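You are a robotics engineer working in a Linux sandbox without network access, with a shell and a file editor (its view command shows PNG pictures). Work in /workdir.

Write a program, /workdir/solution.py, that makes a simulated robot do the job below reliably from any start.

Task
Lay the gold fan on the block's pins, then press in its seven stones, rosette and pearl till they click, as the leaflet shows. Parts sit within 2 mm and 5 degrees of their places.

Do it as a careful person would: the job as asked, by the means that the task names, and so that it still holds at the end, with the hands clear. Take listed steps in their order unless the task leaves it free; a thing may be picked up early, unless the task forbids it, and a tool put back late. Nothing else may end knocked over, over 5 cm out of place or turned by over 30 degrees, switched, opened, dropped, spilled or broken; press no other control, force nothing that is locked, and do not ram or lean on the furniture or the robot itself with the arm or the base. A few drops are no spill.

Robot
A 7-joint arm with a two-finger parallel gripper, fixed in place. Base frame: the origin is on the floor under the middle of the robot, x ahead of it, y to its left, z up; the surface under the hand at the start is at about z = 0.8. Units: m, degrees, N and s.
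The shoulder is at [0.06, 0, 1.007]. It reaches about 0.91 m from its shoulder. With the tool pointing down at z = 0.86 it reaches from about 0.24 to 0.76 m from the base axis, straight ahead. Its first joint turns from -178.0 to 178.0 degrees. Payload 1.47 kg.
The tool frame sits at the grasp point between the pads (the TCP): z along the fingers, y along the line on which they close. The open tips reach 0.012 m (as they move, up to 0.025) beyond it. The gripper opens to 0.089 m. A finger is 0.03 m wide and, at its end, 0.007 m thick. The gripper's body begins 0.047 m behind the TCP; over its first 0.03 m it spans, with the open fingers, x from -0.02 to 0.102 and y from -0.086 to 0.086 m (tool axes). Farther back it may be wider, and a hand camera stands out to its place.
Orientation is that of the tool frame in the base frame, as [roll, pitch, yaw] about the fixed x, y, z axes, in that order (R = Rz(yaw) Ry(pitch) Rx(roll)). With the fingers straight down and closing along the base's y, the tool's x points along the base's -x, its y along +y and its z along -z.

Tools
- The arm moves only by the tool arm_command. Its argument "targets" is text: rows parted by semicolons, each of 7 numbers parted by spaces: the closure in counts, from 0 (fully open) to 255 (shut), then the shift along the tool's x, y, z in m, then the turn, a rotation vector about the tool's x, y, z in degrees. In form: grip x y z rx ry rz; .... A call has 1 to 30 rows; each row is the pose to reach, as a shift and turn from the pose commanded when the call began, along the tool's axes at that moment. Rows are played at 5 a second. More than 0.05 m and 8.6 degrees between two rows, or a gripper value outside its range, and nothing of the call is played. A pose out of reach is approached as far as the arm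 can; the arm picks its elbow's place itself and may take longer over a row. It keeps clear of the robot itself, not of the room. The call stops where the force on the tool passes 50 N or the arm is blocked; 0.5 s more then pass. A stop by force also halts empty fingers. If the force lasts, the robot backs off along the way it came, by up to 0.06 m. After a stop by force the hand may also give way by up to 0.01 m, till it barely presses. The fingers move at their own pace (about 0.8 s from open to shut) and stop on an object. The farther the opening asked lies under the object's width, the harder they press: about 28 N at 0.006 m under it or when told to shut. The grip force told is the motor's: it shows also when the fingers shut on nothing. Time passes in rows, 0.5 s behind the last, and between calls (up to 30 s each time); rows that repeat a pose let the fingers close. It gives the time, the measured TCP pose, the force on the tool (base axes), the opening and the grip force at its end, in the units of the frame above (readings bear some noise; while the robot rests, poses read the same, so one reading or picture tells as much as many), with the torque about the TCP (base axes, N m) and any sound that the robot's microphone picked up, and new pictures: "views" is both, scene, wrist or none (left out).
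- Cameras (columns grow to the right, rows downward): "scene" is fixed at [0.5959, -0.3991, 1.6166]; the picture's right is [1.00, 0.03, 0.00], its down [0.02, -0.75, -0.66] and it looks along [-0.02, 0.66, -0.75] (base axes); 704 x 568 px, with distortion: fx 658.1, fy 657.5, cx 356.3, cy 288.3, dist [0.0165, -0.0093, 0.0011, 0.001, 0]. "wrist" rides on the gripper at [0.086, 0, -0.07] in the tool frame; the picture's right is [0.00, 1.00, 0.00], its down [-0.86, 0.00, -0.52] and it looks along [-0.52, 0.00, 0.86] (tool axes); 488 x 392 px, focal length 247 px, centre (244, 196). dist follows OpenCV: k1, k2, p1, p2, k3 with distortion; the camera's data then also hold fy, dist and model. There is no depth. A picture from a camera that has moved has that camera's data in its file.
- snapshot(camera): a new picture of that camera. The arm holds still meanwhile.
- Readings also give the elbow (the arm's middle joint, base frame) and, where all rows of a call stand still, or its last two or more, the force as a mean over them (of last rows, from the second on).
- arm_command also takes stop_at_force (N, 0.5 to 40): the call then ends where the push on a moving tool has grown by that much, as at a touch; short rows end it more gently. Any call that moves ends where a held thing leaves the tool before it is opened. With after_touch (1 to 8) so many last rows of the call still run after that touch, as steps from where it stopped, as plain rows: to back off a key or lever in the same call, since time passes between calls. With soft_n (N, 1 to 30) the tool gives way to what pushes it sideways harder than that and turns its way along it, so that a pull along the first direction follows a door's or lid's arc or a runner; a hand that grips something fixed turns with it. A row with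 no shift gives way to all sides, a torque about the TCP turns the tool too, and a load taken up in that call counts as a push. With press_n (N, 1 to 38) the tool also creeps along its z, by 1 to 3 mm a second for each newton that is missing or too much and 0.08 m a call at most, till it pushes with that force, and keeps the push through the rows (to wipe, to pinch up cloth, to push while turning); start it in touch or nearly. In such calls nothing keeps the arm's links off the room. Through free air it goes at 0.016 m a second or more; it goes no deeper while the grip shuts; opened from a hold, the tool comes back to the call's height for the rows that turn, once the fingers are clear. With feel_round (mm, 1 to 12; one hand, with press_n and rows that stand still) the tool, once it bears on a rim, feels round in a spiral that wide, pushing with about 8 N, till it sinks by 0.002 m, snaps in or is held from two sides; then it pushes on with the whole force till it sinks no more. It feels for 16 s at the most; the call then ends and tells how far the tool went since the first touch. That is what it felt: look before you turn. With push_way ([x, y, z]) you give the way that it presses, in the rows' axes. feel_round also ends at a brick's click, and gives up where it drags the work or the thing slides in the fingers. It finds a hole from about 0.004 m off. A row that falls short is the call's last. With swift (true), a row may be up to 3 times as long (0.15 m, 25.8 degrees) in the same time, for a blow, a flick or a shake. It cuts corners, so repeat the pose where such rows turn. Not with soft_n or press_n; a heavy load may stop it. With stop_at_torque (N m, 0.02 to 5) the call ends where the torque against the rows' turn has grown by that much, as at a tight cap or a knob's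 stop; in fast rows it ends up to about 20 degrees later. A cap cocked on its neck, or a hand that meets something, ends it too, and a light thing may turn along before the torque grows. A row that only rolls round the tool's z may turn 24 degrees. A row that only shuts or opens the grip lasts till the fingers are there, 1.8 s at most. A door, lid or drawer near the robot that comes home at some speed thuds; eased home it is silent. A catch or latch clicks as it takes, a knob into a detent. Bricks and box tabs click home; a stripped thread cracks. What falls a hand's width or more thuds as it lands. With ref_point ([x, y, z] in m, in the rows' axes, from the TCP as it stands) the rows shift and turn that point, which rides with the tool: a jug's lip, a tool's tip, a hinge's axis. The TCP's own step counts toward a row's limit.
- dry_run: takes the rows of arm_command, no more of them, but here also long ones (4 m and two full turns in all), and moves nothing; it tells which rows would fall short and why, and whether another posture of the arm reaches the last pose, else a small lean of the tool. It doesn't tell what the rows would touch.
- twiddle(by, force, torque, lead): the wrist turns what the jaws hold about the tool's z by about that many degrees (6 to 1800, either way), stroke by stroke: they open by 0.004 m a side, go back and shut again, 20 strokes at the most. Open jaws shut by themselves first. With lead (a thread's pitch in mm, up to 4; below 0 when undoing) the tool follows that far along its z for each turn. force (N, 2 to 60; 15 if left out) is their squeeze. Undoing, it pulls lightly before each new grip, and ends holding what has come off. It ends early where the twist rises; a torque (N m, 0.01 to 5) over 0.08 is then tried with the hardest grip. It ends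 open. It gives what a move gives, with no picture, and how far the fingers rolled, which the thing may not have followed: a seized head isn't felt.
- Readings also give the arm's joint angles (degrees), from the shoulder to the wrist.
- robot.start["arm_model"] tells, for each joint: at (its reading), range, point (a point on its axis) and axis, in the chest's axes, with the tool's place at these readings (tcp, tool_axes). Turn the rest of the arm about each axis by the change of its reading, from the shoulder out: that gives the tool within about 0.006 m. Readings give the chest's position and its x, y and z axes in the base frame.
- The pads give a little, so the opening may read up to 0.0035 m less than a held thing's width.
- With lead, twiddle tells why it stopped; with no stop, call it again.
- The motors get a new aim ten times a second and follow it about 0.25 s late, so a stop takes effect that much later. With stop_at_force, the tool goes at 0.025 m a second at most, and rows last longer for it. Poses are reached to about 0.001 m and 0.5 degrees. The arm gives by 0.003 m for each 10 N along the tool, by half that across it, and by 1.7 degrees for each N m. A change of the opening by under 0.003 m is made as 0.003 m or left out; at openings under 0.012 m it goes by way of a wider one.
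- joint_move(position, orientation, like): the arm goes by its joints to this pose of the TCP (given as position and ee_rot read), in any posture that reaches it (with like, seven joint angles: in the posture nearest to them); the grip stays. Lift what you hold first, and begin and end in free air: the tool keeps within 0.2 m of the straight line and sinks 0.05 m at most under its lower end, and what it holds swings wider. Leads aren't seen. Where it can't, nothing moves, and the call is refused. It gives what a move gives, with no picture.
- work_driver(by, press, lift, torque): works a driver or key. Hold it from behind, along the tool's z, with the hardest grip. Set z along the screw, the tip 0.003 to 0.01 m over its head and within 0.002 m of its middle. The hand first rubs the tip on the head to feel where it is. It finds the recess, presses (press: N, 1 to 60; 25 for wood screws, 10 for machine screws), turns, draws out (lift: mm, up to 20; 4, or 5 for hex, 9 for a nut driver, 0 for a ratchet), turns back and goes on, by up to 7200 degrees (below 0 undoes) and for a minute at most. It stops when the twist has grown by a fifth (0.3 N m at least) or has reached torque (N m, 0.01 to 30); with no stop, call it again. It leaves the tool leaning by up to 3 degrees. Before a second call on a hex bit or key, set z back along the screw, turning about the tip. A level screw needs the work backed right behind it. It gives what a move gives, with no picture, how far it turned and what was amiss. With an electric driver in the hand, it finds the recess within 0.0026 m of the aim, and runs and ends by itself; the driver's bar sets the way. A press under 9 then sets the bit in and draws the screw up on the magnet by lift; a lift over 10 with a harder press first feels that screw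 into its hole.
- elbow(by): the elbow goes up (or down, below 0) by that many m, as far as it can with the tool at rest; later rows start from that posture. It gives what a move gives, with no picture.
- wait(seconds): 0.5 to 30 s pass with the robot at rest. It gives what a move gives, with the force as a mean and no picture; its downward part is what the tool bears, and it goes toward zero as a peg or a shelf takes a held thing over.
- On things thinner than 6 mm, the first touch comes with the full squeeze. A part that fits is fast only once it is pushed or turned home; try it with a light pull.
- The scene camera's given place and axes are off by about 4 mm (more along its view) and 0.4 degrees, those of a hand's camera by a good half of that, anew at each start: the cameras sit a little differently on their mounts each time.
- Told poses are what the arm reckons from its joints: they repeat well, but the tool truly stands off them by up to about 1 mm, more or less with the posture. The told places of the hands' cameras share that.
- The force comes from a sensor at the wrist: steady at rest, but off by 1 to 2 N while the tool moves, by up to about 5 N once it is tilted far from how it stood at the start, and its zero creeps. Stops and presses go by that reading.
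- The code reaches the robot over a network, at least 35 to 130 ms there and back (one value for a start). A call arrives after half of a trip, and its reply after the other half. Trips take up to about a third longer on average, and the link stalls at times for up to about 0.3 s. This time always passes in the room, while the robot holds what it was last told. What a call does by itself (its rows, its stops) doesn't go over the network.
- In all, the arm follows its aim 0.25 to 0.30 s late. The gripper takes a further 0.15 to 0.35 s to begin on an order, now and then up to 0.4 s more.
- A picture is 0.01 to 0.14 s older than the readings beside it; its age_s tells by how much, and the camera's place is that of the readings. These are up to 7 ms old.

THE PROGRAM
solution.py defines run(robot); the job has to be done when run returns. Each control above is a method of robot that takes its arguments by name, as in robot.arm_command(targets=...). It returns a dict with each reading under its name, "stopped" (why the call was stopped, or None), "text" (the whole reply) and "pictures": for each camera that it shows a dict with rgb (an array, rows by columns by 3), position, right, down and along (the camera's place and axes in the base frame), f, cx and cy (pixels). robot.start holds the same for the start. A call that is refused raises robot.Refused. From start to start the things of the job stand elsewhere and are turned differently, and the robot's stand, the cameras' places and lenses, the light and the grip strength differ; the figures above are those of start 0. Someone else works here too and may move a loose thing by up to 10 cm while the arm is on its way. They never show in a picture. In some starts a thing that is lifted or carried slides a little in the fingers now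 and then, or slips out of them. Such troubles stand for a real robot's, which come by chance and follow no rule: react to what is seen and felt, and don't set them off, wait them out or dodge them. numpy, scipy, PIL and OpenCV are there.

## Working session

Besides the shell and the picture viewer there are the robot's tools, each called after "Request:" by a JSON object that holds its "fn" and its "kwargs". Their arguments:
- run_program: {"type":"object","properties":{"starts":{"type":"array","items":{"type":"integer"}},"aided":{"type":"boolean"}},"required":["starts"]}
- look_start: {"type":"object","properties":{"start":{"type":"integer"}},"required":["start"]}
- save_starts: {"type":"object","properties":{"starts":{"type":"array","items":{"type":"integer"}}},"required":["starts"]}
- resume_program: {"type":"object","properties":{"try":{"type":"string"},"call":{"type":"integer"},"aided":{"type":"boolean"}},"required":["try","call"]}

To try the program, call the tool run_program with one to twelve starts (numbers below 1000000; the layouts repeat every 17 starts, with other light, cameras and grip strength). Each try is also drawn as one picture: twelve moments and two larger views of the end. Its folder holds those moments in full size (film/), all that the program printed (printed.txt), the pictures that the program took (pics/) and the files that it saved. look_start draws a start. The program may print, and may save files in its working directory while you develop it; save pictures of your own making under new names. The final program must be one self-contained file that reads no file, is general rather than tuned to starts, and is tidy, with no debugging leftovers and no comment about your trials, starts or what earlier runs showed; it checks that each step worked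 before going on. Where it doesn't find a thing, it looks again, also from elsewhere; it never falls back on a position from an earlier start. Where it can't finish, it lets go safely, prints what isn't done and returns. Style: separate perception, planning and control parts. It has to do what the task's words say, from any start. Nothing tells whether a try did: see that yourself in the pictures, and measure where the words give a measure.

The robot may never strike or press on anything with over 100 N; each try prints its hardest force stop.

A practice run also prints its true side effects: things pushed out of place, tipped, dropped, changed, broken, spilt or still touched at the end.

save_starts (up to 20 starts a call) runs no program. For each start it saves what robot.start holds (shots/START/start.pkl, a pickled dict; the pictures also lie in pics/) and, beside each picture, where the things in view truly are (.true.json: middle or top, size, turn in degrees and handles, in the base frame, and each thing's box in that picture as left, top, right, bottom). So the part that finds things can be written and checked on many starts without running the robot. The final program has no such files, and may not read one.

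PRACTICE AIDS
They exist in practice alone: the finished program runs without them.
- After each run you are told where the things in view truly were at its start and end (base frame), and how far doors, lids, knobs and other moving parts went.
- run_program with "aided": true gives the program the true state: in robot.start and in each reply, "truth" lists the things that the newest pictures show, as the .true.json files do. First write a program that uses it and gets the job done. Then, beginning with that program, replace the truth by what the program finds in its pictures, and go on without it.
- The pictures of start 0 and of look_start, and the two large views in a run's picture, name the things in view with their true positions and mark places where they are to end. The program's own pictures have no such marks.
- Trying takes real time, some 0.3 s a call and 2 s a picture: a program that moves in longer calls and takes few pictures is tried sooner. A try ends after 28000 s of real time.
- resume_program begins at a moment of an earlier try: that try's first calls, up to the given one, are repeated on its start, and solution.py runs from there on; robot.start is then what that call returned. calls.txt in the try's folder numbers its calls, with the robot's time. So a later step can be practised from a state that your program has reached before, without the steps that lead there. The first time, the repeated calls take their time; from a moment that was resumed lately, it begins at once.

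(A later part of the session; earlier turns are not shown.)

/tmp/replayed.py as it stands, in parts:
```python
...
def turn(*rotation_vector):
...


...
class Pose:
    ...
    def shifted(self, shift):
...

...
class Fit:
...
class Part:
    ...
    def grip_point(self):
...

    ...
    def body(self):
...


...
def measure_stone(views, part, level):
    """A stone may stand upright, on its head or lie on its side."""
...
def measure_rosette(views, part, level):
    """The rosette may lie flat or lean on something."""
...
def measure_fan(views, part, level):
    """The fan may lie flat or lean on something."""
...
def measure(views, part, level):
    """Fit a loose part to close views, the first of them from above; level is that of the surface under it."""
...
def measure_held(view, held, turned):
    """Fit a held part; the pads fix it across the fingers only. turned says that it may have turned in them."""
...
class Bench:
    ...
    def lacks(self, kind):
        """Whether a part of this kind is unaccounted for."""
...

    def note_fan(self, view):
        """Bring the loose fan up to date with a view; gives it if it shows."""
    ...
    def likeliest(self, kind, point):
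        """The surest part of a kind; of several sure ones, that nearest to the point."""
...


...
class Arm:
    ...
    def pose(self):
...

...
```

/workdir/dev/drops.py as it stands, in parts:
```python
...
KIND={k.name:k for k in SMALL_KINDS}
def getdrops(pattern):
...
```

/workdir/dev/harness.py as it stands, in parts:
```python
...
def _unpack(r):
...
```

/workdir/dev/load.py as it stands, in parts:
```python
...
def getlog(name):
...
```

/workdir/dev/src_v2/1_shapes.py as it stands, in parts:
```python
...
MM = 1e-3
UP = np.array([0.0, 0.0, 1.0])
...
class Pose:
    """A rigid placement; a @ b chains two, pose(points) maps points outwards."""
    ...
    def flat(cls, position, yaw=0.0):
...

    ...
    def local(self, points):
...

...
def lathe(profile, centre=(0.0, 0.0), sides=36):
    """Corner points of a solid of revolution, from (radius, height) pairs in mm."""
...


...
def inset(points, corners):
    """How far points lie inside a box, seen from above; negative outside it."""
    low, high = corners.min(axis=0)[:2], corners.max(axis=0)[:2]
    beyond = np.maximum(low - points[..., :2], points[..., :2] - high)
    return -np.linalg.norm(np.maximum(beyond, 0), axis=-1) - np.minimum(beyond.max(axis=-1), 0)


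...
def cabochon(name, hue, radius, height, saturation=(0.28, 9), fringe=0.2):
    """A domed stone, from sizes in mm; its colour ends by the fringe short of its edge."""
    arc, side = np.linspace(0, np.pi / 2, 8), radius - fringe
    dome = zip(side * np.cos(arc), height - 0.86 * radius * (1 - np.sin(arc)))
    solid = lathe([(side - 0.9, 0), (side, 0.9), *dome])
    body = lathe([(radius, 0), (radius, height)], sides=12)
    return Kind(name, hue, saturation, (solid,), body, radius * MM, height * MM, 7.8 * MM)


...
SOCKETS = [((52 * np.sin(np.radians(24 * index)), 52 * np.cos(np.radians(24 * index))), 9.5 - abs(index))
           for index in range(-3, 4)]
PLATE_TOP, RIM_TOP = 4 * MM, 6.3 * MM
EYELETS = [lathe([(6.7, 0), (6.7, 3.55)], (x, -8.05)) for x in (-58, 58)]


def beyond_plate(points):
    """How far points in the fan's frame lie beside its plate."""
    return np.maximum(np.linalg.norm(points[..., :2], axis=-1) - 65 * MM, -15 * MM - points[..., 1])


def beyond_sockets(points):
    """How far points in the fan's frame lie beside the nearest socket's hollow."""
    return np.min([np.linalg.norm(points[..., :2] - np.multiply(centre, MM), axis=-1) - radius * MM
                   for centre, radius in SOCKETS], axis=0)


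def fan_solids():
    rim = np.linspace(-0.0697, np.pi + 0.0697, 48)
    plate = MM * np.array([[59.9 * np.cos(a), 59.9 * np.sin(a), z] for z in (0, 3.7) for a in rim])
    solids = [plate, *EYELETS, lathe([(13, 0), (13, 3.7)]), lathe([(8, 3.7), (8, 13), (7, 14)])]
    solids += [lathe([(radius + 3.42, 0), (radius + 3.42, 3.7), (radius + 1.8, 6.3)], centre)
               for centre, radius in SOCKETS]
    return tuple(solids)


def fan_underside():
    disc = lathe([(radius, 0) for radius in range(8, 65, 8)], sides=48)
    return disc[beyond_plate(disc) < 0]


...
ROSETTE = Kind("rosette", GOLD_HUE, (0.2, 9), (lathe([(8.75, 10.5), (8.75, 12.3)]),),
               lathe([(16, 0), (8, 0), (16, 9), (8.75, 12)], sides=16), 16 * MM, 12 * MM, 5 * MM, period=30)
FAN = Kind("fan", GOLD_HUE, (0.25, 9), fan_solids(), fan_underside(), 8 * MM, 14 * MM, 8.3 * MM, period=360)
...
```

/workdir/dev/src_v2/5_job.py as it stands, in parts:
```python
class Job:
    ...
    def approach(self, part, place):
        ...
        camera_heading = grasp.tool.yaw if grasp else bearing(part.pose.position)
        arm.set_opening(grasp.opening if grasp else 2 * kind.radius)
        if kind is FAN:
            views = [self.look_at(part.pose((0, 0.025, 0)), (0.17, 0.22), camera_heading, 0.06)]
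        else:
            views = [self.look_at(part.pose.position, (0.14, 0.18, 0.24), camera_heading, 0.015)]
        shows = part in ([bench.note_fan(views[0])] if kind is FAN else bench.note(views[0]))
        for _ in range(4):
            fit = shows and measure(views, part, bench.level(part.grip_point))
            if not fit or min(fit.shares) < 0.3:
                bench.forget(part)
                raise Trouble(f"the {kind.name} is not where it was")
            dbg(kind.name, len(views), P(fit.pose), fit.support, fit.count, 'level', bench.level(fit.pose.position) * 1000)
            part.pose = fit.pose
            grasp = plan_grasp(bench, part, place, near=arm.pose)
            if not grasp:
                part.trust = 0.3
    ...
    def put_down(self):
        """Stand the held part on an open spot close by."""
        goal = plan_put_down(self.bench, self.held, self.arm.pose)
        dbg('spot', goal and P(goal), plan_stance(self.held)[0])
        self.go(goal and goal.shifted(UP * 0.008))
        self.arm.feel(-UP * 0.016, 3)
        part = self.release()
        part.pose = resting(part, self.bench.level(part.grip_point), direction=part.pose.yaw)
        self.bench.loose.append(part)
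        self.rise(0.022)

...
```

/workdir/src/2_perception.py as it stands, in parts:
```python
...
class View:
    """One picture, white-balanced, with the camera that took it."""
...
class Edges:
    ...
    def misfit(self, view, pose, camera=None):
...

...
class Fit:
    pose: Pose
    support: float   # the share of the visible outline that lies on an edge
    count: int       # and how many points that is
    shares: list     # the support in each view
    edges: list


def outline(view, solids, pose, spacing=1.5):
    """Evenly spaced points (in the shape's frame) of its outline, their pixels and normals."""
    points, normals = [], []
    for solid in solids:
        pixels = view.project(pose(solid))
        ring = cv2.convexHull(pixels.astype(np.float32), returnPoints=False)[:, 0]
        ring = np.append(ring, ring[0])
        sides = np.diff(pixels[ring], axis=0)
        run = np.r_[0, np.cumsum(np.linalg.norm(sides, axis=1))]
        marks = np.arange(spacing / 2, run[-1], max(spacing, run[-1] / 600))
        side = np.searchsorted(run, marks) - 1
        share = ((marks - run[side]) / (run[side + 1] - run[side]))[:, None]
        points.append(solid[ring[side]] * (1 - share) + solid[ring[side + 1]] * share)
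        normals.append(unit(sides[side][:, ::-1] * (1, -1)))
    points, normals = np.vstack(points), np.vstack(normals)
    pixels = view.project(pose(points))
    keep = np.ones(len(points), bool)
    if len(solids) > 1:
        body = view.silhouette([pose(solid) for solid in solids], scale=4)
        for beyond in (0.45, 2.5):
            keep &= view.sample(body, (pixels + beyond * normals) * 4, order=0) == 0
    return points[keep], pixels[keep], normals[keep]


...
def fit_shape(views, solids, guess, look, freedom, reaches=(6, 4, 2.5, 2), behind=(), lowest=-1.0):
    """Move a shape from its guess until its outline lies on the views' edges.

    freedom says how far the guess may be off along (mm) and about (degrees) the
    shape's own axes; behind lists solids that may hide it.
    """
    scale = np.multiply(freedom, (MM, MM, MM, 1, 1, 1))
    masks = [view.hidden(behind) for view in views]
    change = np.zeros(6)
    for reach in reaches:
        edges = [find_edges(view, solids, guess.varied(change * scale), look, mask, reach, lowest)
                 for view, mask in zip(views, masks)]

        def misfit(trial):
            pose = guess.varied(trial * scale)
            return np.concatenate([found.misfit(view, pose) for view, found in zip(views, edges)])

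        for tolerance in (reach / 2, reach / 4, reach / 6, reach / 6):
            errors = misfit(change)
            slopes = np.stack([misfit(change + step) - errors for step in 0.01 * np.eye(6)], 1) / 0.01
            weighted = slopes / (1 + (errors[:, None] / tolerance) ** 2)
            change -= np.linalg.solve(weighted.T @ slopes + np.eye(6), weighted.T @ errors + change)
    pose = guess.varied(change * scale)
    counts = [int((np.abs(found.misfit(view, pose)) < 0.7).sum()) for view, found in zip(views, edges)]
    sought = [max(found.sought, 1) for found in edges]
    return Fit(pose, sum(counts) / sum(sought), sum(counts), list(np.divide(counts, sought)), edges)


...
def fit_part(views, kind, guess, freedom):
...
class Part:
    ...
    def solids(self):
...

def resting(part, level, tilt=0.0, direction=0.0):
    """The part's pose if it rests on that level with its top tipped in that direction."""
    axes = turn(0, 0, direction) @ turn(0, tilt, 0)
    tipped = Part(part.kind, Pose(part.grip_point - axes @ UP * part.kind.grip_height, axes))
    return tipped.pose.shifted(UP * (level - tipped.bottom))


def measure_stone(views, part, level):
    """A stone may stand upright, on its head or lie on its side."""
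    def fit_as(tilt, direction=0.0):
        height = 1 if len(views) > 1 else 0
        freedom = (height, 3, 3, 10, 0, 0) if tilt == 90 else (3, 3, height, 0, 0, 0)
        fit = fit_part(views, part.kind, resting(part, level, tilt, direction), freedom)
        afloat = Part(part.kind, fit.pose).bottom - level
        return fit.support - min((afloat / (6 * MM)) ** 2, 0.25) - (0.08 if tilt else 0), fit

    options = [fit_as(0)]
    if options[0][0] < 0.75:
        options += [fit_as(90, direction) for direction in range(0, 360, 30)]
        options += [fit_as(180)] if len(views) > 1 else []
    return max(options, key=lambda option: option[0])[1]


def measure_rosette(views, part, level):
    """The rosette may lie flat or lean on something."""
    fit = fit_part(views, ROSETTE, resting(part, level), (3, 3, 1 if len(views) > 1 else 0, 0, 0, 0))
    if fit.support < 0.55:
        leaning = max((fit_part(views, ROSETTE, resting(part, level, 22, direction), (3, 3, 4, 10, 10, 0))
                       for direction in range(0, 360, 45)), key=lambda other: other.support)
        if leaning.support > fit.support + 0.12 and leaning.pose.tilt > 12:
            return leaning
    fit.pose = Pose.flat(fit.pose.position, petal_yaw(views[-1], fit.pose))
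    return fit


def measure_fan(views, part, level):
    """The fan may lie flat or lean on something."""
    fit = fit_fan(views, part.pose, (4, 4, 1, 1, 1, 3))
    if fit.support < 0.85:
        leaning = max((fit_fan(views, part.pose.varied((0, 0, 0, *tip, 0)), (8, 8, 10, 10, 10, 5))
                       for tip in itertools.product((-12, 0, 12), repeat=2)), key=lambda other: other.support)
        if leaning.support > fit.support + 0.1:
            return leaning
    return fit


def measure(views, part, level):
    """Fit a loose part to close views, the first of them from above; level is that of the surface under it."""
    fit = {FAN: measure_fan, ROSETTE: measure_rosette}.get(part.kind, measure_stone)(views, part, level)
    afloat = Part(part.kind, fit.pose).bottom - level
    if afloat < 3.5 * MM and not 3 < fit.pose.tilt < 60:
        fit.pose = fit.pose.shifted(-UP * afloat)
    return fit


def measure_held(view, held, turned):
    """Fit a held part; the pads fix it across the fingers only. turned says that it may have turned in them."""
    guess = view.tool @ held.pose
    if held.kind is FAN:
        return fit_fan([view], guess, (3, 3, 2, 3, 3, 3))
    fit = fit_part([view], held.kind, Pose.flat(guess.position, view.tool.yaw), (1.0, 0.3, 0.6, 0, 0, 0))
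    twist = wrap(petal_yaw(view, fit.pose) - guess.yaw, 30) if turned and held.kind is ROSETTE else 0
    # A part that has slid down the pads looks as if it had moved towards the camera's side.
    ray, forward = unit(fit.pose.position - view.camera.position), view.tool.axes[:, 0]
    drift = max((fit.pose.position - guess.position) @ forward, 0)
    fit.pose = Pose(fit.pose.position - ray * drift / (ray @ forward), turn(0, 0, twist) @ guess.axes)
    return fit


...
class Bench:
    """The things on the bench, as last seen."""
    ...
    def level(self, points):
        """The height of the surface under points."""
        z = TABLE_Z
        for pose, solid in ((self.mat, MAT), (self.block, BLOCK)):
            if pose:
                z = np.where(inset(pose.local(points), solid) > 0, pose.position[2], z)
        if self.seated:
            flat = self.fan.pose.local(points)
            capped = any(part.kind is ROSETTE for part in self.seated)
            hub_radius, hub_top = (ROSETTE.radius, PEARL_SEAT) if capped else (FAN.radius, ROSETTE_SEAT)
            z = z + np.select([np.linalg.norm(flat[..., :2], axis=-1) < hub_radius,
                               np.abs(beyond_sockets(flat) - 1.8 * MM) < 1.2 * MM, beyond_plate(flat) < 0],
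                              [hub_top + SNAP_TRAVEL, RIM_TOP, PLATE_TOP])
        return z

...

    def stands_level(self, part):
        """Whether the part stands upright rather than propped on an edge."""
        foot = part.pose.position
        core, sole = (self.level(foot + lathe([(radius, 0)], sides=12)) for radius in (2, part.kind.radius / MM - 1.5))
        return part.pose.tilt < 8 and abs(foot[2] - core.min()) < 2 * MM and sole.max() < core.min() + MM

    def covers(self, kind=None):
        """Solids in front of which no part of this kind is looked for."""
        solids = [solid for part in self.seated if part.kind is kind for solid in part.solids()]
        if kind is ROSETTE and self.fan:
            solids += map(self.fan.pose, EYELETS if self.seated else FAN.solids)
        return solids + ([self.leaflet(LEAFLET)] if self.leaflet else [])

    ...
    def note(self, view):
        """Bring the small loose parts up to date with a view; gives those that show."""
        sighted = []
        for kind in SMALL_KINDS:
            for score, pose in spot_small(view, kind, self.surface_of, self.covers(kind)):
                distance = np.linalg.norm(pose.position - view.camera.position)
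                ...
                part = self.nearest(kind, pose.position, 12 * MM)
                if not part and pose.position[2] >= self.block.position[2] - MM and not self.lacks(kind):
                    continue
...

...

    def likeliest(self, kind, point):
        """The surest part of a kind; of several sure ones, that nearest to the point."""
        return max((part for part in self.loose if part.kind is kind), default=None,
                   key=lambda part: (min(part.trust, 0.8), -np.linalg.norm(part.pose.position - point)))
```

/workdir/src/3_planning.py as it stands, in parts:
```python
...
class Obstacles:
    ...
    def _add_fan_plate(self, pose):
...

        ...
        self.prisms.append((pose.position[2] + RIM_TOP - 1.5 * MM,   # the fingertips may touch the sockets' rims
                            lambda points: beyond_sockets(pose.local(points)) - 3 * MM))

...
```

```bash
cd /workdir && python3 - <<'E'
def sub(f,a,b):
    s=open(f).read(); assert s.count(a)==1,(f,a,s.count(a)); open(f,'w').write(s.replace(a,b))
sub('src/1_shapes.py','''EYELETS = [lathe([(6.7, 0), (6.7, 3.55)], (x, -8.05)) for x in (-58, 58)]


def beyond_plate(points):
    """How far points in the fan's frame lie beside its plate."""
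    return np.maximum(np.linalg.norm(points[..., :2], axis=-1) - 65 * MM, -15 * MM - points[..., 1])


def beyond_sockets(points):
    """How far points in the fan's frame lie beside the nearest socket's hollow."""
    return np.min([np.linalg.norm(points[..., :2] - np.multiply(centre, MM), axis=-1) - radius * MM
                   for centre, radius in SOCKETS], axis=0)
''','''EYELETS = [((x, -8.05), 6.7) for x in (-58, 58)]
HUB = ((0, 0), 13)


def beyond(points, discs):
    """How far points lie beside the nearest of some discs, seen from above."""
    return np.min([np.linalg.norm(points[..., :2] - np.multiply(centre, MM), axis=-1) - radius * MM
                   for centre, radius in discs], axis=0)


def beyond_plate(points):
    """How far points in the fan's frame lie beside its plate."""
    half_disc = np.maximum(beyond(points, [((0, 0), 63)]), -4.2 * MM - points[..., 1])
    return np.minimum(half_disc, beyond(points, [HUB, *EYELETS]))
''')
sub('src/1_shapes.py','''    solids = [plate, *EYELETS, lathe([(13, 0), (13, 3.7)]), lathe([(8, 3.7), (8, 13), (7, 14)])]
''','''    solids = [lathe([(radius, 0), (radius, 3.55)], centre) for centre, radius in EYELETS]
    solids += [plate, lathe([(HUB[1], 0), (HUB[1], 3.7)]), lathe([(8, 3.7), (8, 13), (7, 14)])]
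''')
sub('src/1_shapes.py','''    return disc[beyond_plate(disc) < 0]''','''    return disc[beyond_plate(disc) < 4 * MM]''')
sub('src/2_perception.py','''np.abs(beyond_sockets(flat) - 1.8 * MM)''','''np.abs(beyond(flat, SOCKETS) - 1.8 * MM)''')
sub('src/2_perception.py','''map(self.fan.pose, EYELETS if self.seated else FAN.solids)''','''map(self.fan.pose, FAN.solids[:len(EYELETS)] if self.seated else FAN.solids)''')
sub('src/3_planning.py','''beyond_sockets(pose.local(points))''','''beyond(pose.local(points), SOCKETS)''')
s=open('src/1_shapes.py').read()
s=s.replace('''    beyond = np.maximum(low - points[..., :2], points[..., :2] - high)
    return -np.linalg.norm(np.maximum(beyond, 0), axis=-1) - np.minimum(beyond.max(axis=-1), 0)''','''    outside = np.maximum(low - points[..., :2], points[..., :2] - high)
    return -np.linalg.norm(np.maximum(outside, 0), axis=-1) - np.minimum(outside.max(axis=-1), 0)''')
open('src/1_shapes.py','w').write(s)
s=open('src/2_perception.py').read()
s=s.replace('for beyond in (','for out in (').replace('pixels + beyond * normals','pixels + out * normals')
open('src/2_perception.py','w').write(s)
E
grep -n "beyond" src/*.py
cat > dev/caps.py <<'E'
exec(open('/workdir/dev/drops.py').read())
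KIND['fan']=FAN
def getcaps(pattern,dedupe=True):
    out=[]
    for run in sorted(glob.glob('/workdir/runs/'+pattern)):
        if not os.path.exists(run+'/caps.pkl'): continue
        C=pickle.load(open(run+'/caps.pkl','rb')); log=getlog(os.path.basename(run)); seen=[]
        for c in C:
            if len(c['ns'])<2: continue
            mount=Pose(*c['mount']); k=KIND[c['kind']]
            tr=[x for n in c['ns'] for x in log[n]['reply'].get('truth',[]) if x['name'].startswith(k.name)]
            if not tr: continue
            t=min(tr,key=lambda x:np.linalg.norm(np.array(x['centre'])-c['res'][0]))
            key=(k.name,t['tilt'],np.array(t['centre']))
            if dedupe and sum(s[0]==key[0] and s[1]==key[1] and np.linalg.norm(s[2]-key[2])<.004 for s in seen)>=2: continue
            seen.append(key)
            def view(n):
                op=[e['reply']['grip_width'] for e in log[:n+1] if 'grip_width' in e['reply']][-1]
                p=_unpack(log[n]['reply'])['pictures']['wrist']; v=View(p,op,mount); v.bgr=np.ascontiguousarray(p['rgb'][...,::-1]); return v
            b=Bench(Pose(*c['block'])); b.mat=c['mat'] and Pose(*c['mat']); b.seated=[Part(KIND[a],Pose(*p)) for a,p in c['seated']]
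            out.append(dict(run=run[-11:],ns=c['ns'],kind=k,t=t,views=[view(n) for n in c['ns']],bench=b,guess=Pose(*c['guess']),res=Pose(*c['res'])))
    return out
def olddrops():
    out=[]
    for d in getdrops('020_*'):
        k,t,fan=d['kind'],d['t'],d['fan']
        b=Bench(Pose.flat(fan.position,fan.yaw)); b.seated=[Part(FAN,fan)]
        if .8015<t['foot_top_z'][0]<.81 or (t['tilt']==90 and .802<t['centre'][2]-k.radius<.81): b.mat=Pose((*t['centre'][:2],.803))
        out.append(dict(d,bench=b,ns=[]))
    return out
E
cat > /tmp/a.py <<'E'
exec(open('/workdir/dev/caps.py').read())
D=[d for d in olddrops()+getcaps('025_*') if d['kind'] not in (FAN,ROSETTE)]
print(len(D))
def quality(fit,views):
    e=np.concatenate([f.misfit(v,fit.pose) for v,f in zip(views,fit.edges)])
    return (1/(1+(e/.8)**2)).sum()/sum(max(f.sought,1) for f in fit.edges)
for d in D:
    k,t,vs,b=d['kind'],d['t'],d['views'],d['bench']
    odd=t['tilt']>0 or t['centre'][2]>.815
    if not odd: continue
    b.loose=[]; keep=b.seated; 
    seen=[p for p in b.note(vs[0]) if p.kind is k and np.linalg.norm((p.pose.position-t['centre'])[:2])<.012]
    s='%s %s %-12s tilt %3d z %.0f'%(d['run'],d['ns'],k.name,t['tilt'],t['centre'][2]*1000)
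    if not seen: print(s,'NOT SPOTTED'); continue
    p=seen[0]; lv=b.level(p.grip_point); s+=' lv %.0f'%(lv*1000)
    def H(tilt,direction,fr):
        f=fit_part(vs,k,resting(p,lv,tilt,direction),fr); return f
    res=[[H(0,0,(3,3,3,0,0,0))],[H(0,0,(3,3,3,15,15,0))],[H(90,a,(3,3,3,10,0,0)) for a in range(0,360,30)],[H(180,0,(3,3,3,0,0,0))]]
    for r in res:
        f=max(r,key=lambda f:quality(f,vs))
        s+=' | %.2f %.2f t%.0f dz%.1f'%(f.support,quality(f,vs),f.pose.tilt,(f.pose(UP*k.height/2)-t['centre'])[2]*1000)
    print(s,flush=True)
E
python3 /tmp/a.py
```

```text
src/1_shapes.py:134:def beyond(points, discs):
src/1_shapes.py:140:def beyond_plate(points):
src/1_shapes.py:142:    half_disc = np.maximum(beyond(points, [((0, 0), 63)]), -4.2 * MM - points[..., 1])
src/1_shapes.py:143:    return np.minimum(half_disc, beyond(points, [HUB, *EYELETS]))
src/1_shapes.py:158:    return disc[beyond_plate(disc) < 4 * MM]
src/1_shapes.py:201:    """How far the fingertips lie beyond the TCP; the fingers swing on links."""
src/2_perception.py:603:                               np.abs(beyond(flat, SOCKETS) - 1.8 * MM) < 1.2 * MM, beyond_plate(flat) < 0],
src/3_planning.py:98:            return np.maximum(beyond_plate(local), 10 * (local[:, 2] - PLATE_TOP - 0.5 * MM))
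src/3_planning.py:102:                            lambda points: beyond(pose.local(points), SOCKETS) - 3 * MM))
src/3_planning.py:111:        """The least sideways room that is left beyond the points' margins."""
src/3_planning.py:136:GRIP_DEPTH = 3 * MM     # of the fingertips beyond the grip point
116
020_start24 [] purple stone tilt  90 z 808 lv 800 | 0.53 0.57 t0 dz2.3 | 0.56 0.58 t8 dz1.3 | 0.81 0.75 t90 dz1.3 | 0.52 0.57 t180 dz-1.9
020_start24 [] blue stone   tilt   0 z 832 lv 824 | 0.76 0.74 t0 dz-0.0 | 0.78 0.75 t1 dz-0.0 | 0.65 0.66 t90 dz-0.1 | 0.76 0.75 t180 dz-3.6
020_start24 [] blue stone   tilt   0 z 832 lv 824 | 0.74 0.74 t0 dz0.1 | 0.74 0.76 t3 dz0.3 | 0.61 0.65 t90 dz0.2 | 0.69 0.71 t180 dz-3.7
020_start24 [] green stone  tilt  90 z 827 lv 820 | 0.30 0.41 t0 dz3.1 | 0.45 0.50 t12 dz2.8 | 0.90 0.85 t90 dz0.3 | 0.31 0.42 t180 dz-1.3
020_start24 [] green stone  tilt  90 z 827 lv 820 | 0.51 0.57 t0 dz3.7 | 0.71 0.72 t22 dz1.5 | 0.93 0.89 t90 dz-0.2 | 0.58 0.57 t180 dz0.8
020_start24 [] pearl        tilt   0 z 841 lv 829 | 0.90 0.85 t0 dz-0.1 | 0.90 0.85 t1 dz-0.1 | 0.74 0.72 t90 dz-3.7 | 0.89 0.84 t180 dz-3.6
020_start25 [] blue stone   tilt   0 z 832 lv 824 | 0.81 0.76 t0 dz1.0 | 0.78 0.75 t4 dz1.1 | 0.67 0.65 t90 dz0.9 | 0.72 0.75 t180 dz-2.4
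020_start25 [] green stone  tilt  90 z 807 lv 800 | 0.51 0.57 t0 dz-0.1 | 0.65 0.64 t11 dz-0.0 | 0.87 0.83 t90 dz0.3 | 0.46 0.51 t180 dz-2.6
020_start25 [] green stone  tilt  90 z 807 lv 800 | 0.28 0.36 t0 dz-1.7 | 0.38 0.40 t20 dz2.7 | 0.64 0.66 t90 dz-1.3 | 0.27 0.36 t180 dz-3.2
020_start25 [] pearl        tilt  90 z 807 lv 800 | 0.46 0.50 t0 dz3.0 | 0.48 0.52 t7 dz2.2 | 0.61 0.63 t90 dz0.9 | 0.44 0.50 t180 dz-0.7
020_start32 [] red stone    tilt 180 z 808 lv 800 | 0.54 0.61 t0 dz5.9 | 0.66 0.69 t8 dz5.0 | 0.52 0.58 t90 dz2.4 | 0.73 0.74 t180 dz0.8
020_start32 [] purple stone tilt   0 z 831 lv 824 | 0.83 0.83 t0 dz0.7 | 0.85 0.85 t1 dz0.9 | 0.63 0.65 t90 dz0.4 | 0.78 0.78 t180 dz-3.8
020_start32 [] pearl        tilt  90 z 830 lv 824 | 0.61 0.61 t0 dz1.1 | 0.62 0.61 t1 dz1.1 | 0.82 0.79 t90 dz1.0 | 0.59 0.58 t180 dz-2.3
020_start33 [] purple stone tilt  12 z 829 lv 820 | 0.77 0.75 t0 dz0.5 | 0.82 0.81 t4 dz0.8 | 0.63 0.67 t90 dz0.4 | 0.70 0.69 t180 dz-4.4
020_start33 [] purple stone tilt   0 z 831 lv 824 | 0.89 0.83 t0 dz0.3 | 0.88 0.85 t3 dz0.3 | 0.63 0.64 t90 dz-0.2 | 0.79 0.79 t180 dz-4.2
020_start33 [] blue stone   tilt  90 z 808 lv 800 | 0.53 0.54 t0 dz-0.1 | 0.59 0.58 t6 dz-0.4 | 0.90 0.86 t90 dz-0.1 | 0.58 0.56 t180 dz-3.5
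025_start47 [93, 95] purple stone tilt   0 z 831 lv 824 | 0.86 0.85 t0 dz0.4 | 0.87 0.87 t2 dz0.5 | 0.71 0.68 t90 dz-3.3 | 0.79 0.79 t180 dz-4.8
025_start47 [213, 215] green stone  tilt  90 z 830 lv 824 | 0.59 0.57 t0 dz-0.6 | 0.59 0.60 t13 dz-0.8 | 0.64 0.70 t90 dz-0.4 | 0.58 0.55 t180 dz-3.3
025_start47 [220, 222] green stone  tilt  90 z 830 lv 824 | 0.62 0.63 t0 dz-0.1 | 0.58 0.60 t15 dz-0.1 | 0.65 0.70 t90 dz-0.6 | 0.62 0.61 t180 dz-2.9
025_start47 [241, 243] green stone  tilt  90 z 829 lv 824 | 0.62 0.58 t0 dz0.5 | 0.63 0.62 t13 dz0.3 | 0.67 0.67 t90 dz-1.3 | 0.55 0.59 t180 dz-2.6
025_start47 [251, 253] green stone  tilt  90 z 829 lv 824 | 0.61 0.61 t0 dz1.4 | 0.64 0.65 t11 dz1.2 | 0.69 0.67 t90 dz-0.7 | 0.60 0.61 t180 dz-1.8
025_start48 [123, 125] purple stone tilt   0 z 834 lv 824 | 0.77 0.72 t0 dz1.7 | 0.75 0.75 t4 dz1.5 | 0.60 0.61 t90 dz0.8 | 0.70 0.74 t180 dz-2.3
025_start48 [138, 140] purple stone tilt 112 z 808 lv 800 | 0.37 0.45 t0 dz4.7 | 0.64 0.63 t25 dz1.0 | 0.49 0.53 t90 dz1.5 | 0.37 0.46 t180 dz0.4
025_start48 [153, 155] purple stone tilt  90 z 809 lv 800 | 0.54 0.59 t0 dz3.2 | 0.64 0.63 t8 dz3.1 | 0.80 0.78 t90 dz0.3 | 0.51 0.55 t180 dz-0.7
025_start48 [200, 202] blue stone   tilt  90 z 811 lv 803 | 0.54 0.58 t0 dz-0.2 | 0.56 0.58 t10 dz0.3 | 0.68 0.70 t90 dz-0.8 | 0.56 0.58 t180 dz-3.5
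025_start48 [286, 288] green stone  tilt  90 z 807 lv 800 | 0.45 0.49 t0 dz1.9 | 0.64 0.61 t16 dz2.7 | 0.81 0.78 t90 dz0.2 | 0.49 0.52 t180 dz-0.7
025_start48 [372, 374] pearl        tilt 112 z 807 lv 800 | 0.30 0.37 t0 dz2.3 | 0.33 0.42 t15 dz1.9 | 0.43 0.49 t90 dz0.6 | 0.29 0.38 t180 dz-1.2
025_start48 [372, 376] pearl        tilt 112 z 807 lv 800 | 0.39 0.48 t0 dz1.6 | 0.55 0.61 t17 dz2.0 | 0.48 0.55 t90 dz1.0 | 0.41 0.50 t180 dz-1.2
025_start50 [126, 128] blue stone   tilt  16 z 809 lv 800 | 0.69 0.71 t0 dz0.5 | 0.94 0.89 t20 dz1.0 | 0.72 0.68 t90 dz0.7 | 0.66 0.68 t180 dz-3.3
025_start50 [194, 196] blue stone   tilt   0 z 827 lv 820 | 0.79 0.78 t0 dz1.4 | 0.83 0.80 t2 dz1.5 | 0.65 0.66 t90 dz1.7 | 0.77 0.75 t180 dz-2.4
025_start50 [208, 210] blue stone   tilt   0 z 827 lv 820 | 0.78 0.78 t0 dz2.2 | 0.84 0.79 t2 dz2.2 | 0.66 0.64 t90 dz2.3 | 0.73 0.75 t180 dz-1.7
025_start51 [136, 138] blue stone   tilt  16 z 809 lv 800 | 0.50 0.57 t0 dz0.6 | 0.61 0.65 t16 dz1.1 | 0.51 0.54 t90 dz0.6 | 0.54 0.56 t180 dz-2.7
025_start51 [136, 140] blue stone   tilt  16 z 809 lv 800 | 0.67 0.70 t0 dz1.1 | 0.77 0.76 t13 dz1.2 | 0.62 0.63 t90 dz-1.7 | 0.68 0.69 t180 dz-1.9
025_start52 [55, 57] red stone    tilt   0 z 834 lv 824 | 0.84 0.82 t0 dz0.8 | 0.87 0.84 t3 dz0.7 | 0.61 0.60 t90 dz-0.6 | 0.77 0.75 t180 dz-4.7
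025_start52 [178, 180] blue stone   tilt  90 z 828 lv 820 | 0.66 0.64 t0 dz4.0 | 0.67 0.63 t6 dz2.4 | 0.85 0.83 t90 dz2.6 | 0.65 0.65 t180 dz-0.3
025_start52 [189, 191] blue stone   tilt  90 z 827 lv 820 | 0.65 0.62 t0 dz2.8 | 0.76 0.71 t10 dz0.9 | 0.87 0.78 t90 dz0.3 | 0.66 0.65 t180 dz0.8
025_start52 [189, 193] blue stone   tilt  90 z 827 lv 820 | 0.55 0.56 t0 dz0.9 | 0.62 0.63 t10 dz1.2 | 0.77 0.75 t90 dz0.9 | 0.57 0.57 t180 dz-2.6
025_start52 [221, 223] blue stone   tilt 114 z 828 lv 820 | 0.39 0.42 t0 dz-0.7 | 0.47 0.54 t31 dz-1.1 | 0.54 0.56 t90 dz-0.1 | 0.40 0.42 t180 dz-3.5
025_start52 [230, 232] blue stone   tilt 114 z 828 lv 820 | 0.41 0.45 t0 dz-0.8 | 0.52 0.54 t27 dz-0.7 | 0.47 0.53 t90 dz0.7 | 0.45 0.45 t180 dz-3.6
025_start52 [265, 267] blue stone   tilt  90 z 808 lv 800 | 0.52 0.52 t0 dz1.6 | 0.52 0.55 t5 dz0.3 | 0.88 0.82 t90 dz-0.1 | 0.56 0.57 t180 dz-2.5
025_start52 [279, 281] blue stone   tilt  90 z 808 lv 800 | 0.67 0.67 t0 dz2.9 | 0.78 0.75 t11 dz2.7 | 0.89 0.81 t90 dz-0.1 | 0.68 0.68 t180 dz-0.5
025_start53 [162, 164] blue stone   tilt  90 z 831 lv 824 | 0.63 0.65 t0 dz4.2 | 0.66 0.68 t7 dz3.8 | 0.90 0.85 t90 dz0.5 | 0.61 0.63 t180 dz0.3
025_start54 [53, 55] red stone    tilt 180 z 808 lv 800 | 0.62 0.65 t0 dz5.7 | 0.81 0.78 t12 dz7.3 | 0.56 0.56 t90 dz5.1 | 0.69 0.68 t180 dz0.3
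025_start54 [53, 57] red stone    tilt 180 z 808 lv 800 | 0.65 0.67 t0 dz5.1 | 0.72 0.73 t6 dz7.1 | 0.54 0.57 t90 dz4.3 | 0.70 0.71 t180 dz-0.5
025_start54 [70, 73] red stone    tilt  90 z 813 lv 803 | 0.39 0.47 t0 dz3.3 | 0.51 0.52 t17 dz3.0 | 0.64 0.66 t90 dz0.2 | 0.39 0.47 t180 dz-1.5
```

```bash
cd /workdir && python3 - <<'E'
def sub(f,a,b):
    s=open(f).read(); assert s.count(a)==1,(f,a,s.count(a)); open(f,'w').write(s.replace(a,b))
def between(f,a,b,new):
    s=open(f).read(); i=s.index(a); j=s.index(b,i); open(f,'w').write(s[:i]+new+s[j:])
S,Pe,Pl,A,J=['src/%s.py'%n for n in ('1_shapes','2_perception','3_planning','4_arm','5_job')]
sub(S,'''    body = lathe([(radius, 0), (radius, height)], sides=12)
''','''    body = lathe([(radius, 0), (radius, height - 0.8 * radius), (0.8 * radius, height - 0.3 * radius),
                  (0.3 * radius, height)], sides=12)
''')
sub(Pe,'''    counts = [int((np.abs(found.misfit(view, pose)) < 0.7).sum()) for view, found in zip(views, edges)]
    sought = [max(found.sought, 1) for found in edges]
    return Fit(pose, sum(counts) / sum(sought), sum(counts), list(np.divide(counts, sought)), edges)
''','''    errors = [np.abs(found.misfit(view, pose)) for view, found in zip(views, edges)]
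    counts, sought = [int((each < 0.7).sum()) for each in errors], [max(found.sought, 1) for found in edges]
    closeness = (1 / (1 + (np.concatenate(errors) / 0.8) ** 2)).sum() / sum(sought)
    return Fit(pose, sum(counts) / sum(sought), sum(counts), list(np.divide(counts, sought)), closeness, edges)
''')
sub(Pe,'''    support: float   # the share of the visible outline that lies on an edge
    count: int       # and how many points that is
    shares: list     # the support in each view
''','''    support: float     # the share of the visible outline that lies on an edge
    count: int         # and how many points that is
    shares: list       # the support in each view
    closeness: float   # a smooth form of the support, for comparing poses
''')
between(Pe,'def measure_stone(','def measure_rosette(','''def measure_stone(views, part, bench):
    """A stone may stand upright, propped on an edge or on its head, or lie on its side."""
    def fit_as(tilt, direction, freedom, doubt):
        fit = fit_part(views, part.kind, resting(part, bench, tilt, direction), freedom)
        afloat = bench.afloat(Part(part.kind, fit.pose))
        return fit.closeness - doubt - min((afloat / (8 * MM)) ** 2, 0.25), fit

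    height = 3 if len(views) > 1 else 0
    options = [fit_as(0, 0, (3, 3, height / 2, 0, 0, 0), 0)]
    if options[0][0] < 0.8:
        options += [fit_as(100, direction, (height, 3, 3, 10, 4 * height, 0), 0.04) for direction in range(0, 360, 30)]
    if options[0][0] < 0.8 and len(views) > 1:
        propped = fit_as(0, 0, (3, 3, height, 15, 15, 0), 0.07)
        options += [fit_as(180, 0, (3, 3, height, 0, 0, 0), 0.05)] + [propped] * (propped[1].pose.tilt > 10)
    return max(options, key=lambda option: option[0])[1]


''')
s=open(Pe).read()
s=s.replace('def measure_rosette(views, part, level)','def measure_rosette(views, part, bench)').replace('resting(part, level)','resting(part, bench)').replace('resting(part, level, 22','resting(part, bench, 22').replace('def measure_fan(views, part, level)','def measure_fan(views, part, bench)')
open(Pe,'w').write(s)
between(Pe,'def resting(','def measure_stone(','''def resting(part, bench, tilt=0.0, direction=0.0):
    """The part's pose if it rests where it is with its top tipped in that direction."""
    axes = turn(0, 0, direction) @ turn(0, tilt, 0)
    tipped = Part(part.kind, Pose(part.grip_point - axes @ UP * part.kind.grip_height, axes))
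    return tipped.pose.shifted(UP * (bench.level(part.grip_point) - tipped.bottom))


''')
between(Pe,'def measure(','def measure_held(','''def measure(views, part, bench):
    """Fit a loose part to close views, the first of them from above."""
    fit = {FAN: measure_fan, ROSETTE: measure_rosette}.get(part.kind, measure_stone)(views, part, bench)
    afloat = bench.afloat(Part(part.kind, fit.pose))
    if afloat < 3.5 * MM:
        fit.pose = fit.pose.shifted(-UP * afloat)
    return fit


''')
sub(Pe,'''    def stands_level(self, part):''','''    def afloat(self, part):
        """How far a part hangs over all that it could rest on; negative if it is sunk under it."""
        levels = self.level(part.body())
        return part.bottom - np.clip(part.bottom, levels.min(), levels.max())

    def on_block(self, part):
        return part.grip_point[2] > self.block.position[2]

    def stands_level(self, part):''')
sub(Pe,'''if not part and pose.position[2] >= self.block.position[2] - MM and not self.lacks(kind):''','''if not part and self.on_block(Part(kind, pose)) and not self.lacks(kind):''')
between(Pe,'    def likeliest(','\0' if 0 else '        return max((part for part in self.loose if part.kind is kind), default=None,','''    def likeliest(self, kind, point):
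        """The part of a kind to take next: one that has fallen on the block, else the nearest sure one."""
''')
sub(Pe,'''                   key=lambda part: (min(part.trust, 0.8), -np.linalg.norm(part.pose.position - point)))''','''                   key=lambda part: (self.on_block(part), min(part.trust, 0.8),
                                     -np.linalg.norm(part.pose.position - point)))''')
sub(J,'measure(views, part, bench.level(part.grip_point))','measure(views, part, bench)')
sub(J,'resting(part, self.bench.level(part.grip_point), direction','resting(part, self.bench, direction')
E
cat > dev/t10.py <<'E'
exec(open('/workdir/dev/caps.py').read())
D=[d for d in (olddrops() if 'old' in sys.argv else [])+getcaps(sys.argv[1])]
n=0;E=[]
for d in D:
    k,t,vs,b=d['kind'],d['t'],d['views'],d['bench']
    b.loose=[]
    if k is FAN: p=b.note_fan(vs[0]); seen=[p] if p else []
    else: seen=[p for p in b.note(vs[0]) if p.kind is k and np.linalg.norm((p.pose.position-t['centre'])[:2])<.012]
    s='%s %s %-12s tilt %3d z %.0f'%(d['run'],d['ns'],k.name,t['tilt'],t['centre'][2]*1000)
    if not seen: print(s,'NOT SPOTTED'); continue
    p=seen[0]
    for v in (vs[:1],vs):
        f=measure(v,p,b); p.pose=f.pose
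        c=f.pose((0,.0245,.007)) if k is FAN else f.pose(UP*k.height/2)
        s+=' | tilt %3.0f err %s sh %s'%(f.pose.tilt,((c-t['centre'])*1000).round(1),np.round(f.shares,2))
    bad=abs(f.pose.tilt-t['tilt'])>10 or np.linalg.norm(c-t['centre'])>.003
    n+=1
    if bad or t['tilt']>0 or t['centre'][2]>.815: print(s,b.stands_level(p),'BAD'*bool(bad),flush=True)
print(n)
E
python3 dev/t10.py '025_*' old
```

```text
020_start24 [] purple stone tilt  90 z 808 | tilt 100 err [0.3 0.9 0.5] sh [0.72] | tilt 103 err [0.4 0.8 0.5] sh [0.91 0.63] False BAD
020_start24 [] blue stone   tilt   0 z 832 | tilt   0 err [ 0.4  0.5 -0.6] sh [0.8] | tilt   0 err [ 0.5  0.5 -0.6] sh [0.82 0.69] True 
020_start24 [] blue stone   tilt   0 z 832 | tilt   0 err [-0.4 -0.2 -0.6] sh [0.75] | tilt   0 err [-0.3 -0.2  0. ] sh [0.77 0.73] True 
020_start24 [] green stone  tilt  90 z 827 | tilt 100 err [-0.2  1.  -0.5] sh [0.91] | tilt  98 err [-0.1  1.1 -0.3] sh [0.91 0.88] False 
020_start24 [] green stone  tilt  90 z 827 | tilt 100 err [-0.4  0.6 -0.6] sh [0.75] | tilt 108 err [-0.3  0.6 -0.3] sh [0.95 0.9 ] False BAD
020_start24 [] rosette      tilt   8 z 828 | tilt   0 err [-0.2 -0.3 -2. ] sh [1.] | tilt   0 err [-0.2 -0.2 -1.7] sh [1.   0.59] False 
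020_start24 [] pearl        tilt   0 z 841 | tilt 100 err [-0.1  0.4 -5.2] sh [0.64] | tilt 180 err [ 0.8  0.9 -5.3] sh [0.94 0.85] False BAD
020_start25 [] blue stone   tilt   0 z 832 | tilt   0 err [ 0.3 -0.1 -0.6] sh [0.7] | tilt   0 err [0.4 0.1 0.9] sh [0.79 0.81] True 
020_start25 [] green stone  tilt  90 z 807 | tilt  99 err [ 0.2 -0.4 -0.3] sh [0.73] | tilt  89 err [ 0.5 -0.4 -0.4] sh [0.86 0.89] False 
020_start25 [] green stone  tilt  90 z 807 | tilt 100 err [-0.6  0.  -0.3] sh [0.59] | tilt  97 err [-0.6 -0.1 -0.4] sh [0.7  0.56] False 
020_start25 [] pearl        tilt  90 z 807 | tilt 100 err [ 0.3 -0.2  0.1] sh [0.67] | tilt 100 err [ 0.3 -0.1  0.1] sh [0.74 0.43] False BAD
020_start32 [] red stone    tilt 180 z 808 | tilt 100 err [ 1.2 -0.1  1.4] sh [0.52] | tilt 180 err [-0.9  1.2  0. ] sh [0.79 0.66] False 
020_start32 [] purple stone tilt   0 z 831 | tilt   0 err [-0.6  1.4  0.7] sh [0.97] | tilt   0 err [-0.6  1.4  0.7] sh [0.96 0.67] True 
020_start32 [] rosette      tilt  35 z 834 | tilt  39 err [-0.9  0.7  0.7] sh [0.95] | tilt  31 err [-1.2  1.  -0.5] sh [0.86 0.91] False 
020_start32 [] pearl        tilt  90 z 830 | tilt 100 err [-0.2  1.2  1.1] sh [0.74] | tilt  92 err [-0.3  1.3  1. ] sh [0.91 0.78] False 
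020_start33 [] purple stone tilt  12 z 829 | tilt   0 err [-1.2 -1.1 -1.3] sh [0.93] | tilt   0 err [-1.1 -0.9  0.3] sh [0.91 0.61] True BAD
020_start33 [] purple stone tilt   0 z 831 | tilt   0 err [-0.4 -0.7  0.7] sh [0.97] | tilt   0 err [-0.4 -0.8  0.7] sh [0.99 0.75] True 
020_start33 [] blue stone   tilt  90 z 808 | tilt 100 err [-0.8 -1.2 -0.4] sh [0.86] | tilt  93 err [-1.  -1.1 -0.4] sh [1.  0.8] False 
025_start47 [93, 95] purple stone tilt   0 z 831 | tilt   0 err [-1.6  0.2  0.7] sh [0.97] | tilt   0 err [-1.6  0.2  0.7] sh [0.97 0.73] True 
025_start47 [213, 215] green stone  tilt  90 z 830 | tilt   0 err [-0.8  0.2  1. ] sh [0.69] | tilt  92 err [-1.3  0.3  0.6] sh [0.76 0.78] False 
025_start47 [220, 222] green stone  tilt  90 z 830 | tilt   0 err [-1.3  0.1  1. ] sh [0.67] | tilt  91 err [-1.4  0.3  0.5] sh [0.85 0.75] False 
025_start47 [241, 243] green stone  tilt  90 z 829 | tilt   0 err [-1.4 -0.5  2. ] sh [0.66] | tilt  94 err [-1.4 -0.5  1.6] sh [0.73 0.7 ] False 
025_start47 [251, 253] green stone  tilt  90 z 829 | tilt   0 err [-1.9 -0.2  2. ] sh [0.71] | tilt  92 err [-1.8  0.1  1.6] sh [0.78 0.65] False 
025_start48 [35, 37] fan          tilt   5 z 832 | tilt   5 err [-0.5  0.9 -0.5] sh [0.9] | tilt   5 err [-0.5  0.9 -0.6] sh [0.88 0.73] False 
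025_start48 [123, 125] purple stone tilt   0 z 834 | tilt 100 err [-0.3 -0.4 -1.5] sh [0.65] | tilt 180 err [-0.1  1.  -2.3] sh [0.99 0.34] False BAD
025_start48 [138, 140] purple stone tilt 112 z 808 | tilt 100 err [-0.3  0.8  0.5] sh [0.4] | tilt 113 err [-0.4  0.5  0.2] sh [0.67 0.77] False 
025_start48 [153, 155] purple stone tilt  90 z 809 | tilt  98 err [ 0.   0.3 -0.5] sh [0.8] | tilt  92 err [-0.2  0.5 -0.5] sh [0.9  0.68] False 
025_start48 [200, 202] blue stone   tilt  90 z 811 | tilt 100 err [ 0.5  0.5 -0.4] sh [0.61] | tilt  85 err [0.5 0.7 0.1] sh [0.69 0.8 ] False 
025_start48 [286, 288] green stone  tilt  90 z 807 | tilt 100 err [ 0.4  1.  -0.3] sh [0.94] | tilt  99 err [ 0.5  1.  -0.3] sh [0.91 0.62] False 
025_start48 [319, 321] rosette      tilt   7 z 808 | tilt   0 err [ 0.2  0.2 -2. ] sh [1.] | tilt   0 err [ 0.3  0.2 -0.7] sh [1.   0.65] False 
025_start48 [372, 374] pearl        tilt 112 z 807 | tilt 100 err [-0.7  2.4  0.1] sh [0.37] | tilt 113 err [-0.3  0.5 -0.1] sh [0.53 0.59] False 
025_start48 [372, 376] pearl        tilt 112 z 807 | tilt 100 err [-0.7  2.4  0.1] sh [0.37] | tilt 111 err [-0.7  0.7 -0.1] sh [0.49 0.62] False 
025_start49 [38, 40] fan          tilt   9 z 833 | tilt   8 err [-0.1  1.1 -0. ] sh [0.88] | tilt   9 err [-0.3  0.9 -0.1] sh [0.8  0.76] False 
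025_start50 [36, 38] fan          tilt  23 z 823 | tilt  23 err [0.2 0.6 1.4] sh [0.96] | tilt  23 err [-0.3  0.8  1.5] sh [0.91 0.92] False 
025_start50 [126, 128] blue stone   tilt  16 z 809 | tilt   0 err [-1.3 -0.7 -1.7] sh [0.73] | tilt  20 err [-0.7 -0.3  1. ] sh [0.9  0.98] False 
025_start50 [194, 196] blue stone   tilt   0 z 827 | tilt   0 err [-0.7 -0.7  0.4] sh [0.88] | tilt   0 err [-0.8 -0.6  1.4] sh [0.86 0.71] True 
025_start50 [208, 210] blue stone   tilt   0 z 827 | tilt   0 err [-0.5  0.   0.4] sh [0.86] | tilt   0 err [-0.5  0.3  2. ] sh [0.8  0.78] True 
025_start51 [136, 138] blue stone   tilt  16 z 809 | tilt   0 err [-0.8 -0.6 -1.7] sh [0.91] | tilt  15 err [-0.3 -0.1  1.1] sh [0.79 0.4 ] False 
025_start51 [136, 140] blue stone   tilt  16 z 809 | tilt   0 err [-0.8 -0.6 -1.7] sh [0.91] | tilt   0 err [-0.4 -0.3  1. ] sh [0.75 0.58] False BAD
025_start52 [55, 57] red stone    tilt   0 z 834 | tilt   0 err [-0.5 -0.2 -2. ] sh [0.85] | tilt   0 err [-0.3 -0.1  0.3] sh [0.95 0.69] False 
025_start52 [178, 180] blue stone   tilt  90 z 828 | tilt  99 err [-0.1 -0.3 -0.4] sh [0.86] | tilt  91 err [0.  0.2 2.4] sh [0.95 0.73] False 
025_start52 [189, 191] blue stone   tilt  90 z 827 | tilt 100 err [-0.5 -1.1  0.6] sh [0.73] | tilt  90 err [-0.5 -0.7  3.3] sh [0.97 0.98] False BAD
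025_start52 [189, 193] blue stone   tilt  90 z 827 | tilt 100 err [-0.5 -1.1  0.6] sh [0.73] | tilt  89 err [-0.7 -0.8  1.3] sh [0.96 0.8 ] False 
025_start52 [221, 223] blue stone   tilt 114 z 828 | tilt 100 err [-0.1 -0.8 -0.4] sh [0.58] | tilt 118 err [ 0.4 -0.8 -0.3] sh [0.59 0.76] False 
025_start52 [230, 232] blue stone   tilt 114 z 828 | tilt 100 err [-0.2 -0.3 -0.4] sh [0.53] | tilt 118 err [ 0.  -0.3 -0.4] sh [0.5  0.78] False 
025_start52 [265, 267] blue stone   tilt  90 z 808 | tilt 100 err [-0.4  0.1 -0.4] sh [0.76] | tilt  92 err [-0.1  0.  -0.5] sh [0.96 0.63] False 
025_start52 [279, 281] blue stone   tilt  90 z 808 | tilt 100 err [ 0.1 -0.1 -0.4] sh [0.99] | tilt 100 err [ 0.2 -0.1 -0.4] sh [0.97 0.83] False 
025_start53 [162, 164] blue stone   tilt  90 z 831 | tilt 100 err [-0.4 -0.1  0.6] sh [0.99] | tilt 103 err [-0.3  0.   0.6] sh [0.99 0.69] False BAD
025_start54 [53, 55] red stone    tilt 180 z 808 | tilt 100 err [-1.  -0.6  1.4] sh [0.58] | tilt 180 err [-0.4  1.3  0. ] sh [0.85 0.49] False 
025_start54 [53, 57] red stone    tilt 180 z 808 | tilt 100 err [-1.  -0.6  1.4] sh [0.58] | tilt 180 err [-0.5  1.2  0. ] sh [0.85 0.49] False 
025_start54 [70, 73] red stone    tilt  90 z 813 | tilt  99 err [ 0.3  1.8 -0.6] sh [0.72] | tilt  92 err [ 0.4  1.5 -0.5] sh [0.88 0.4 ] False 
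137
```

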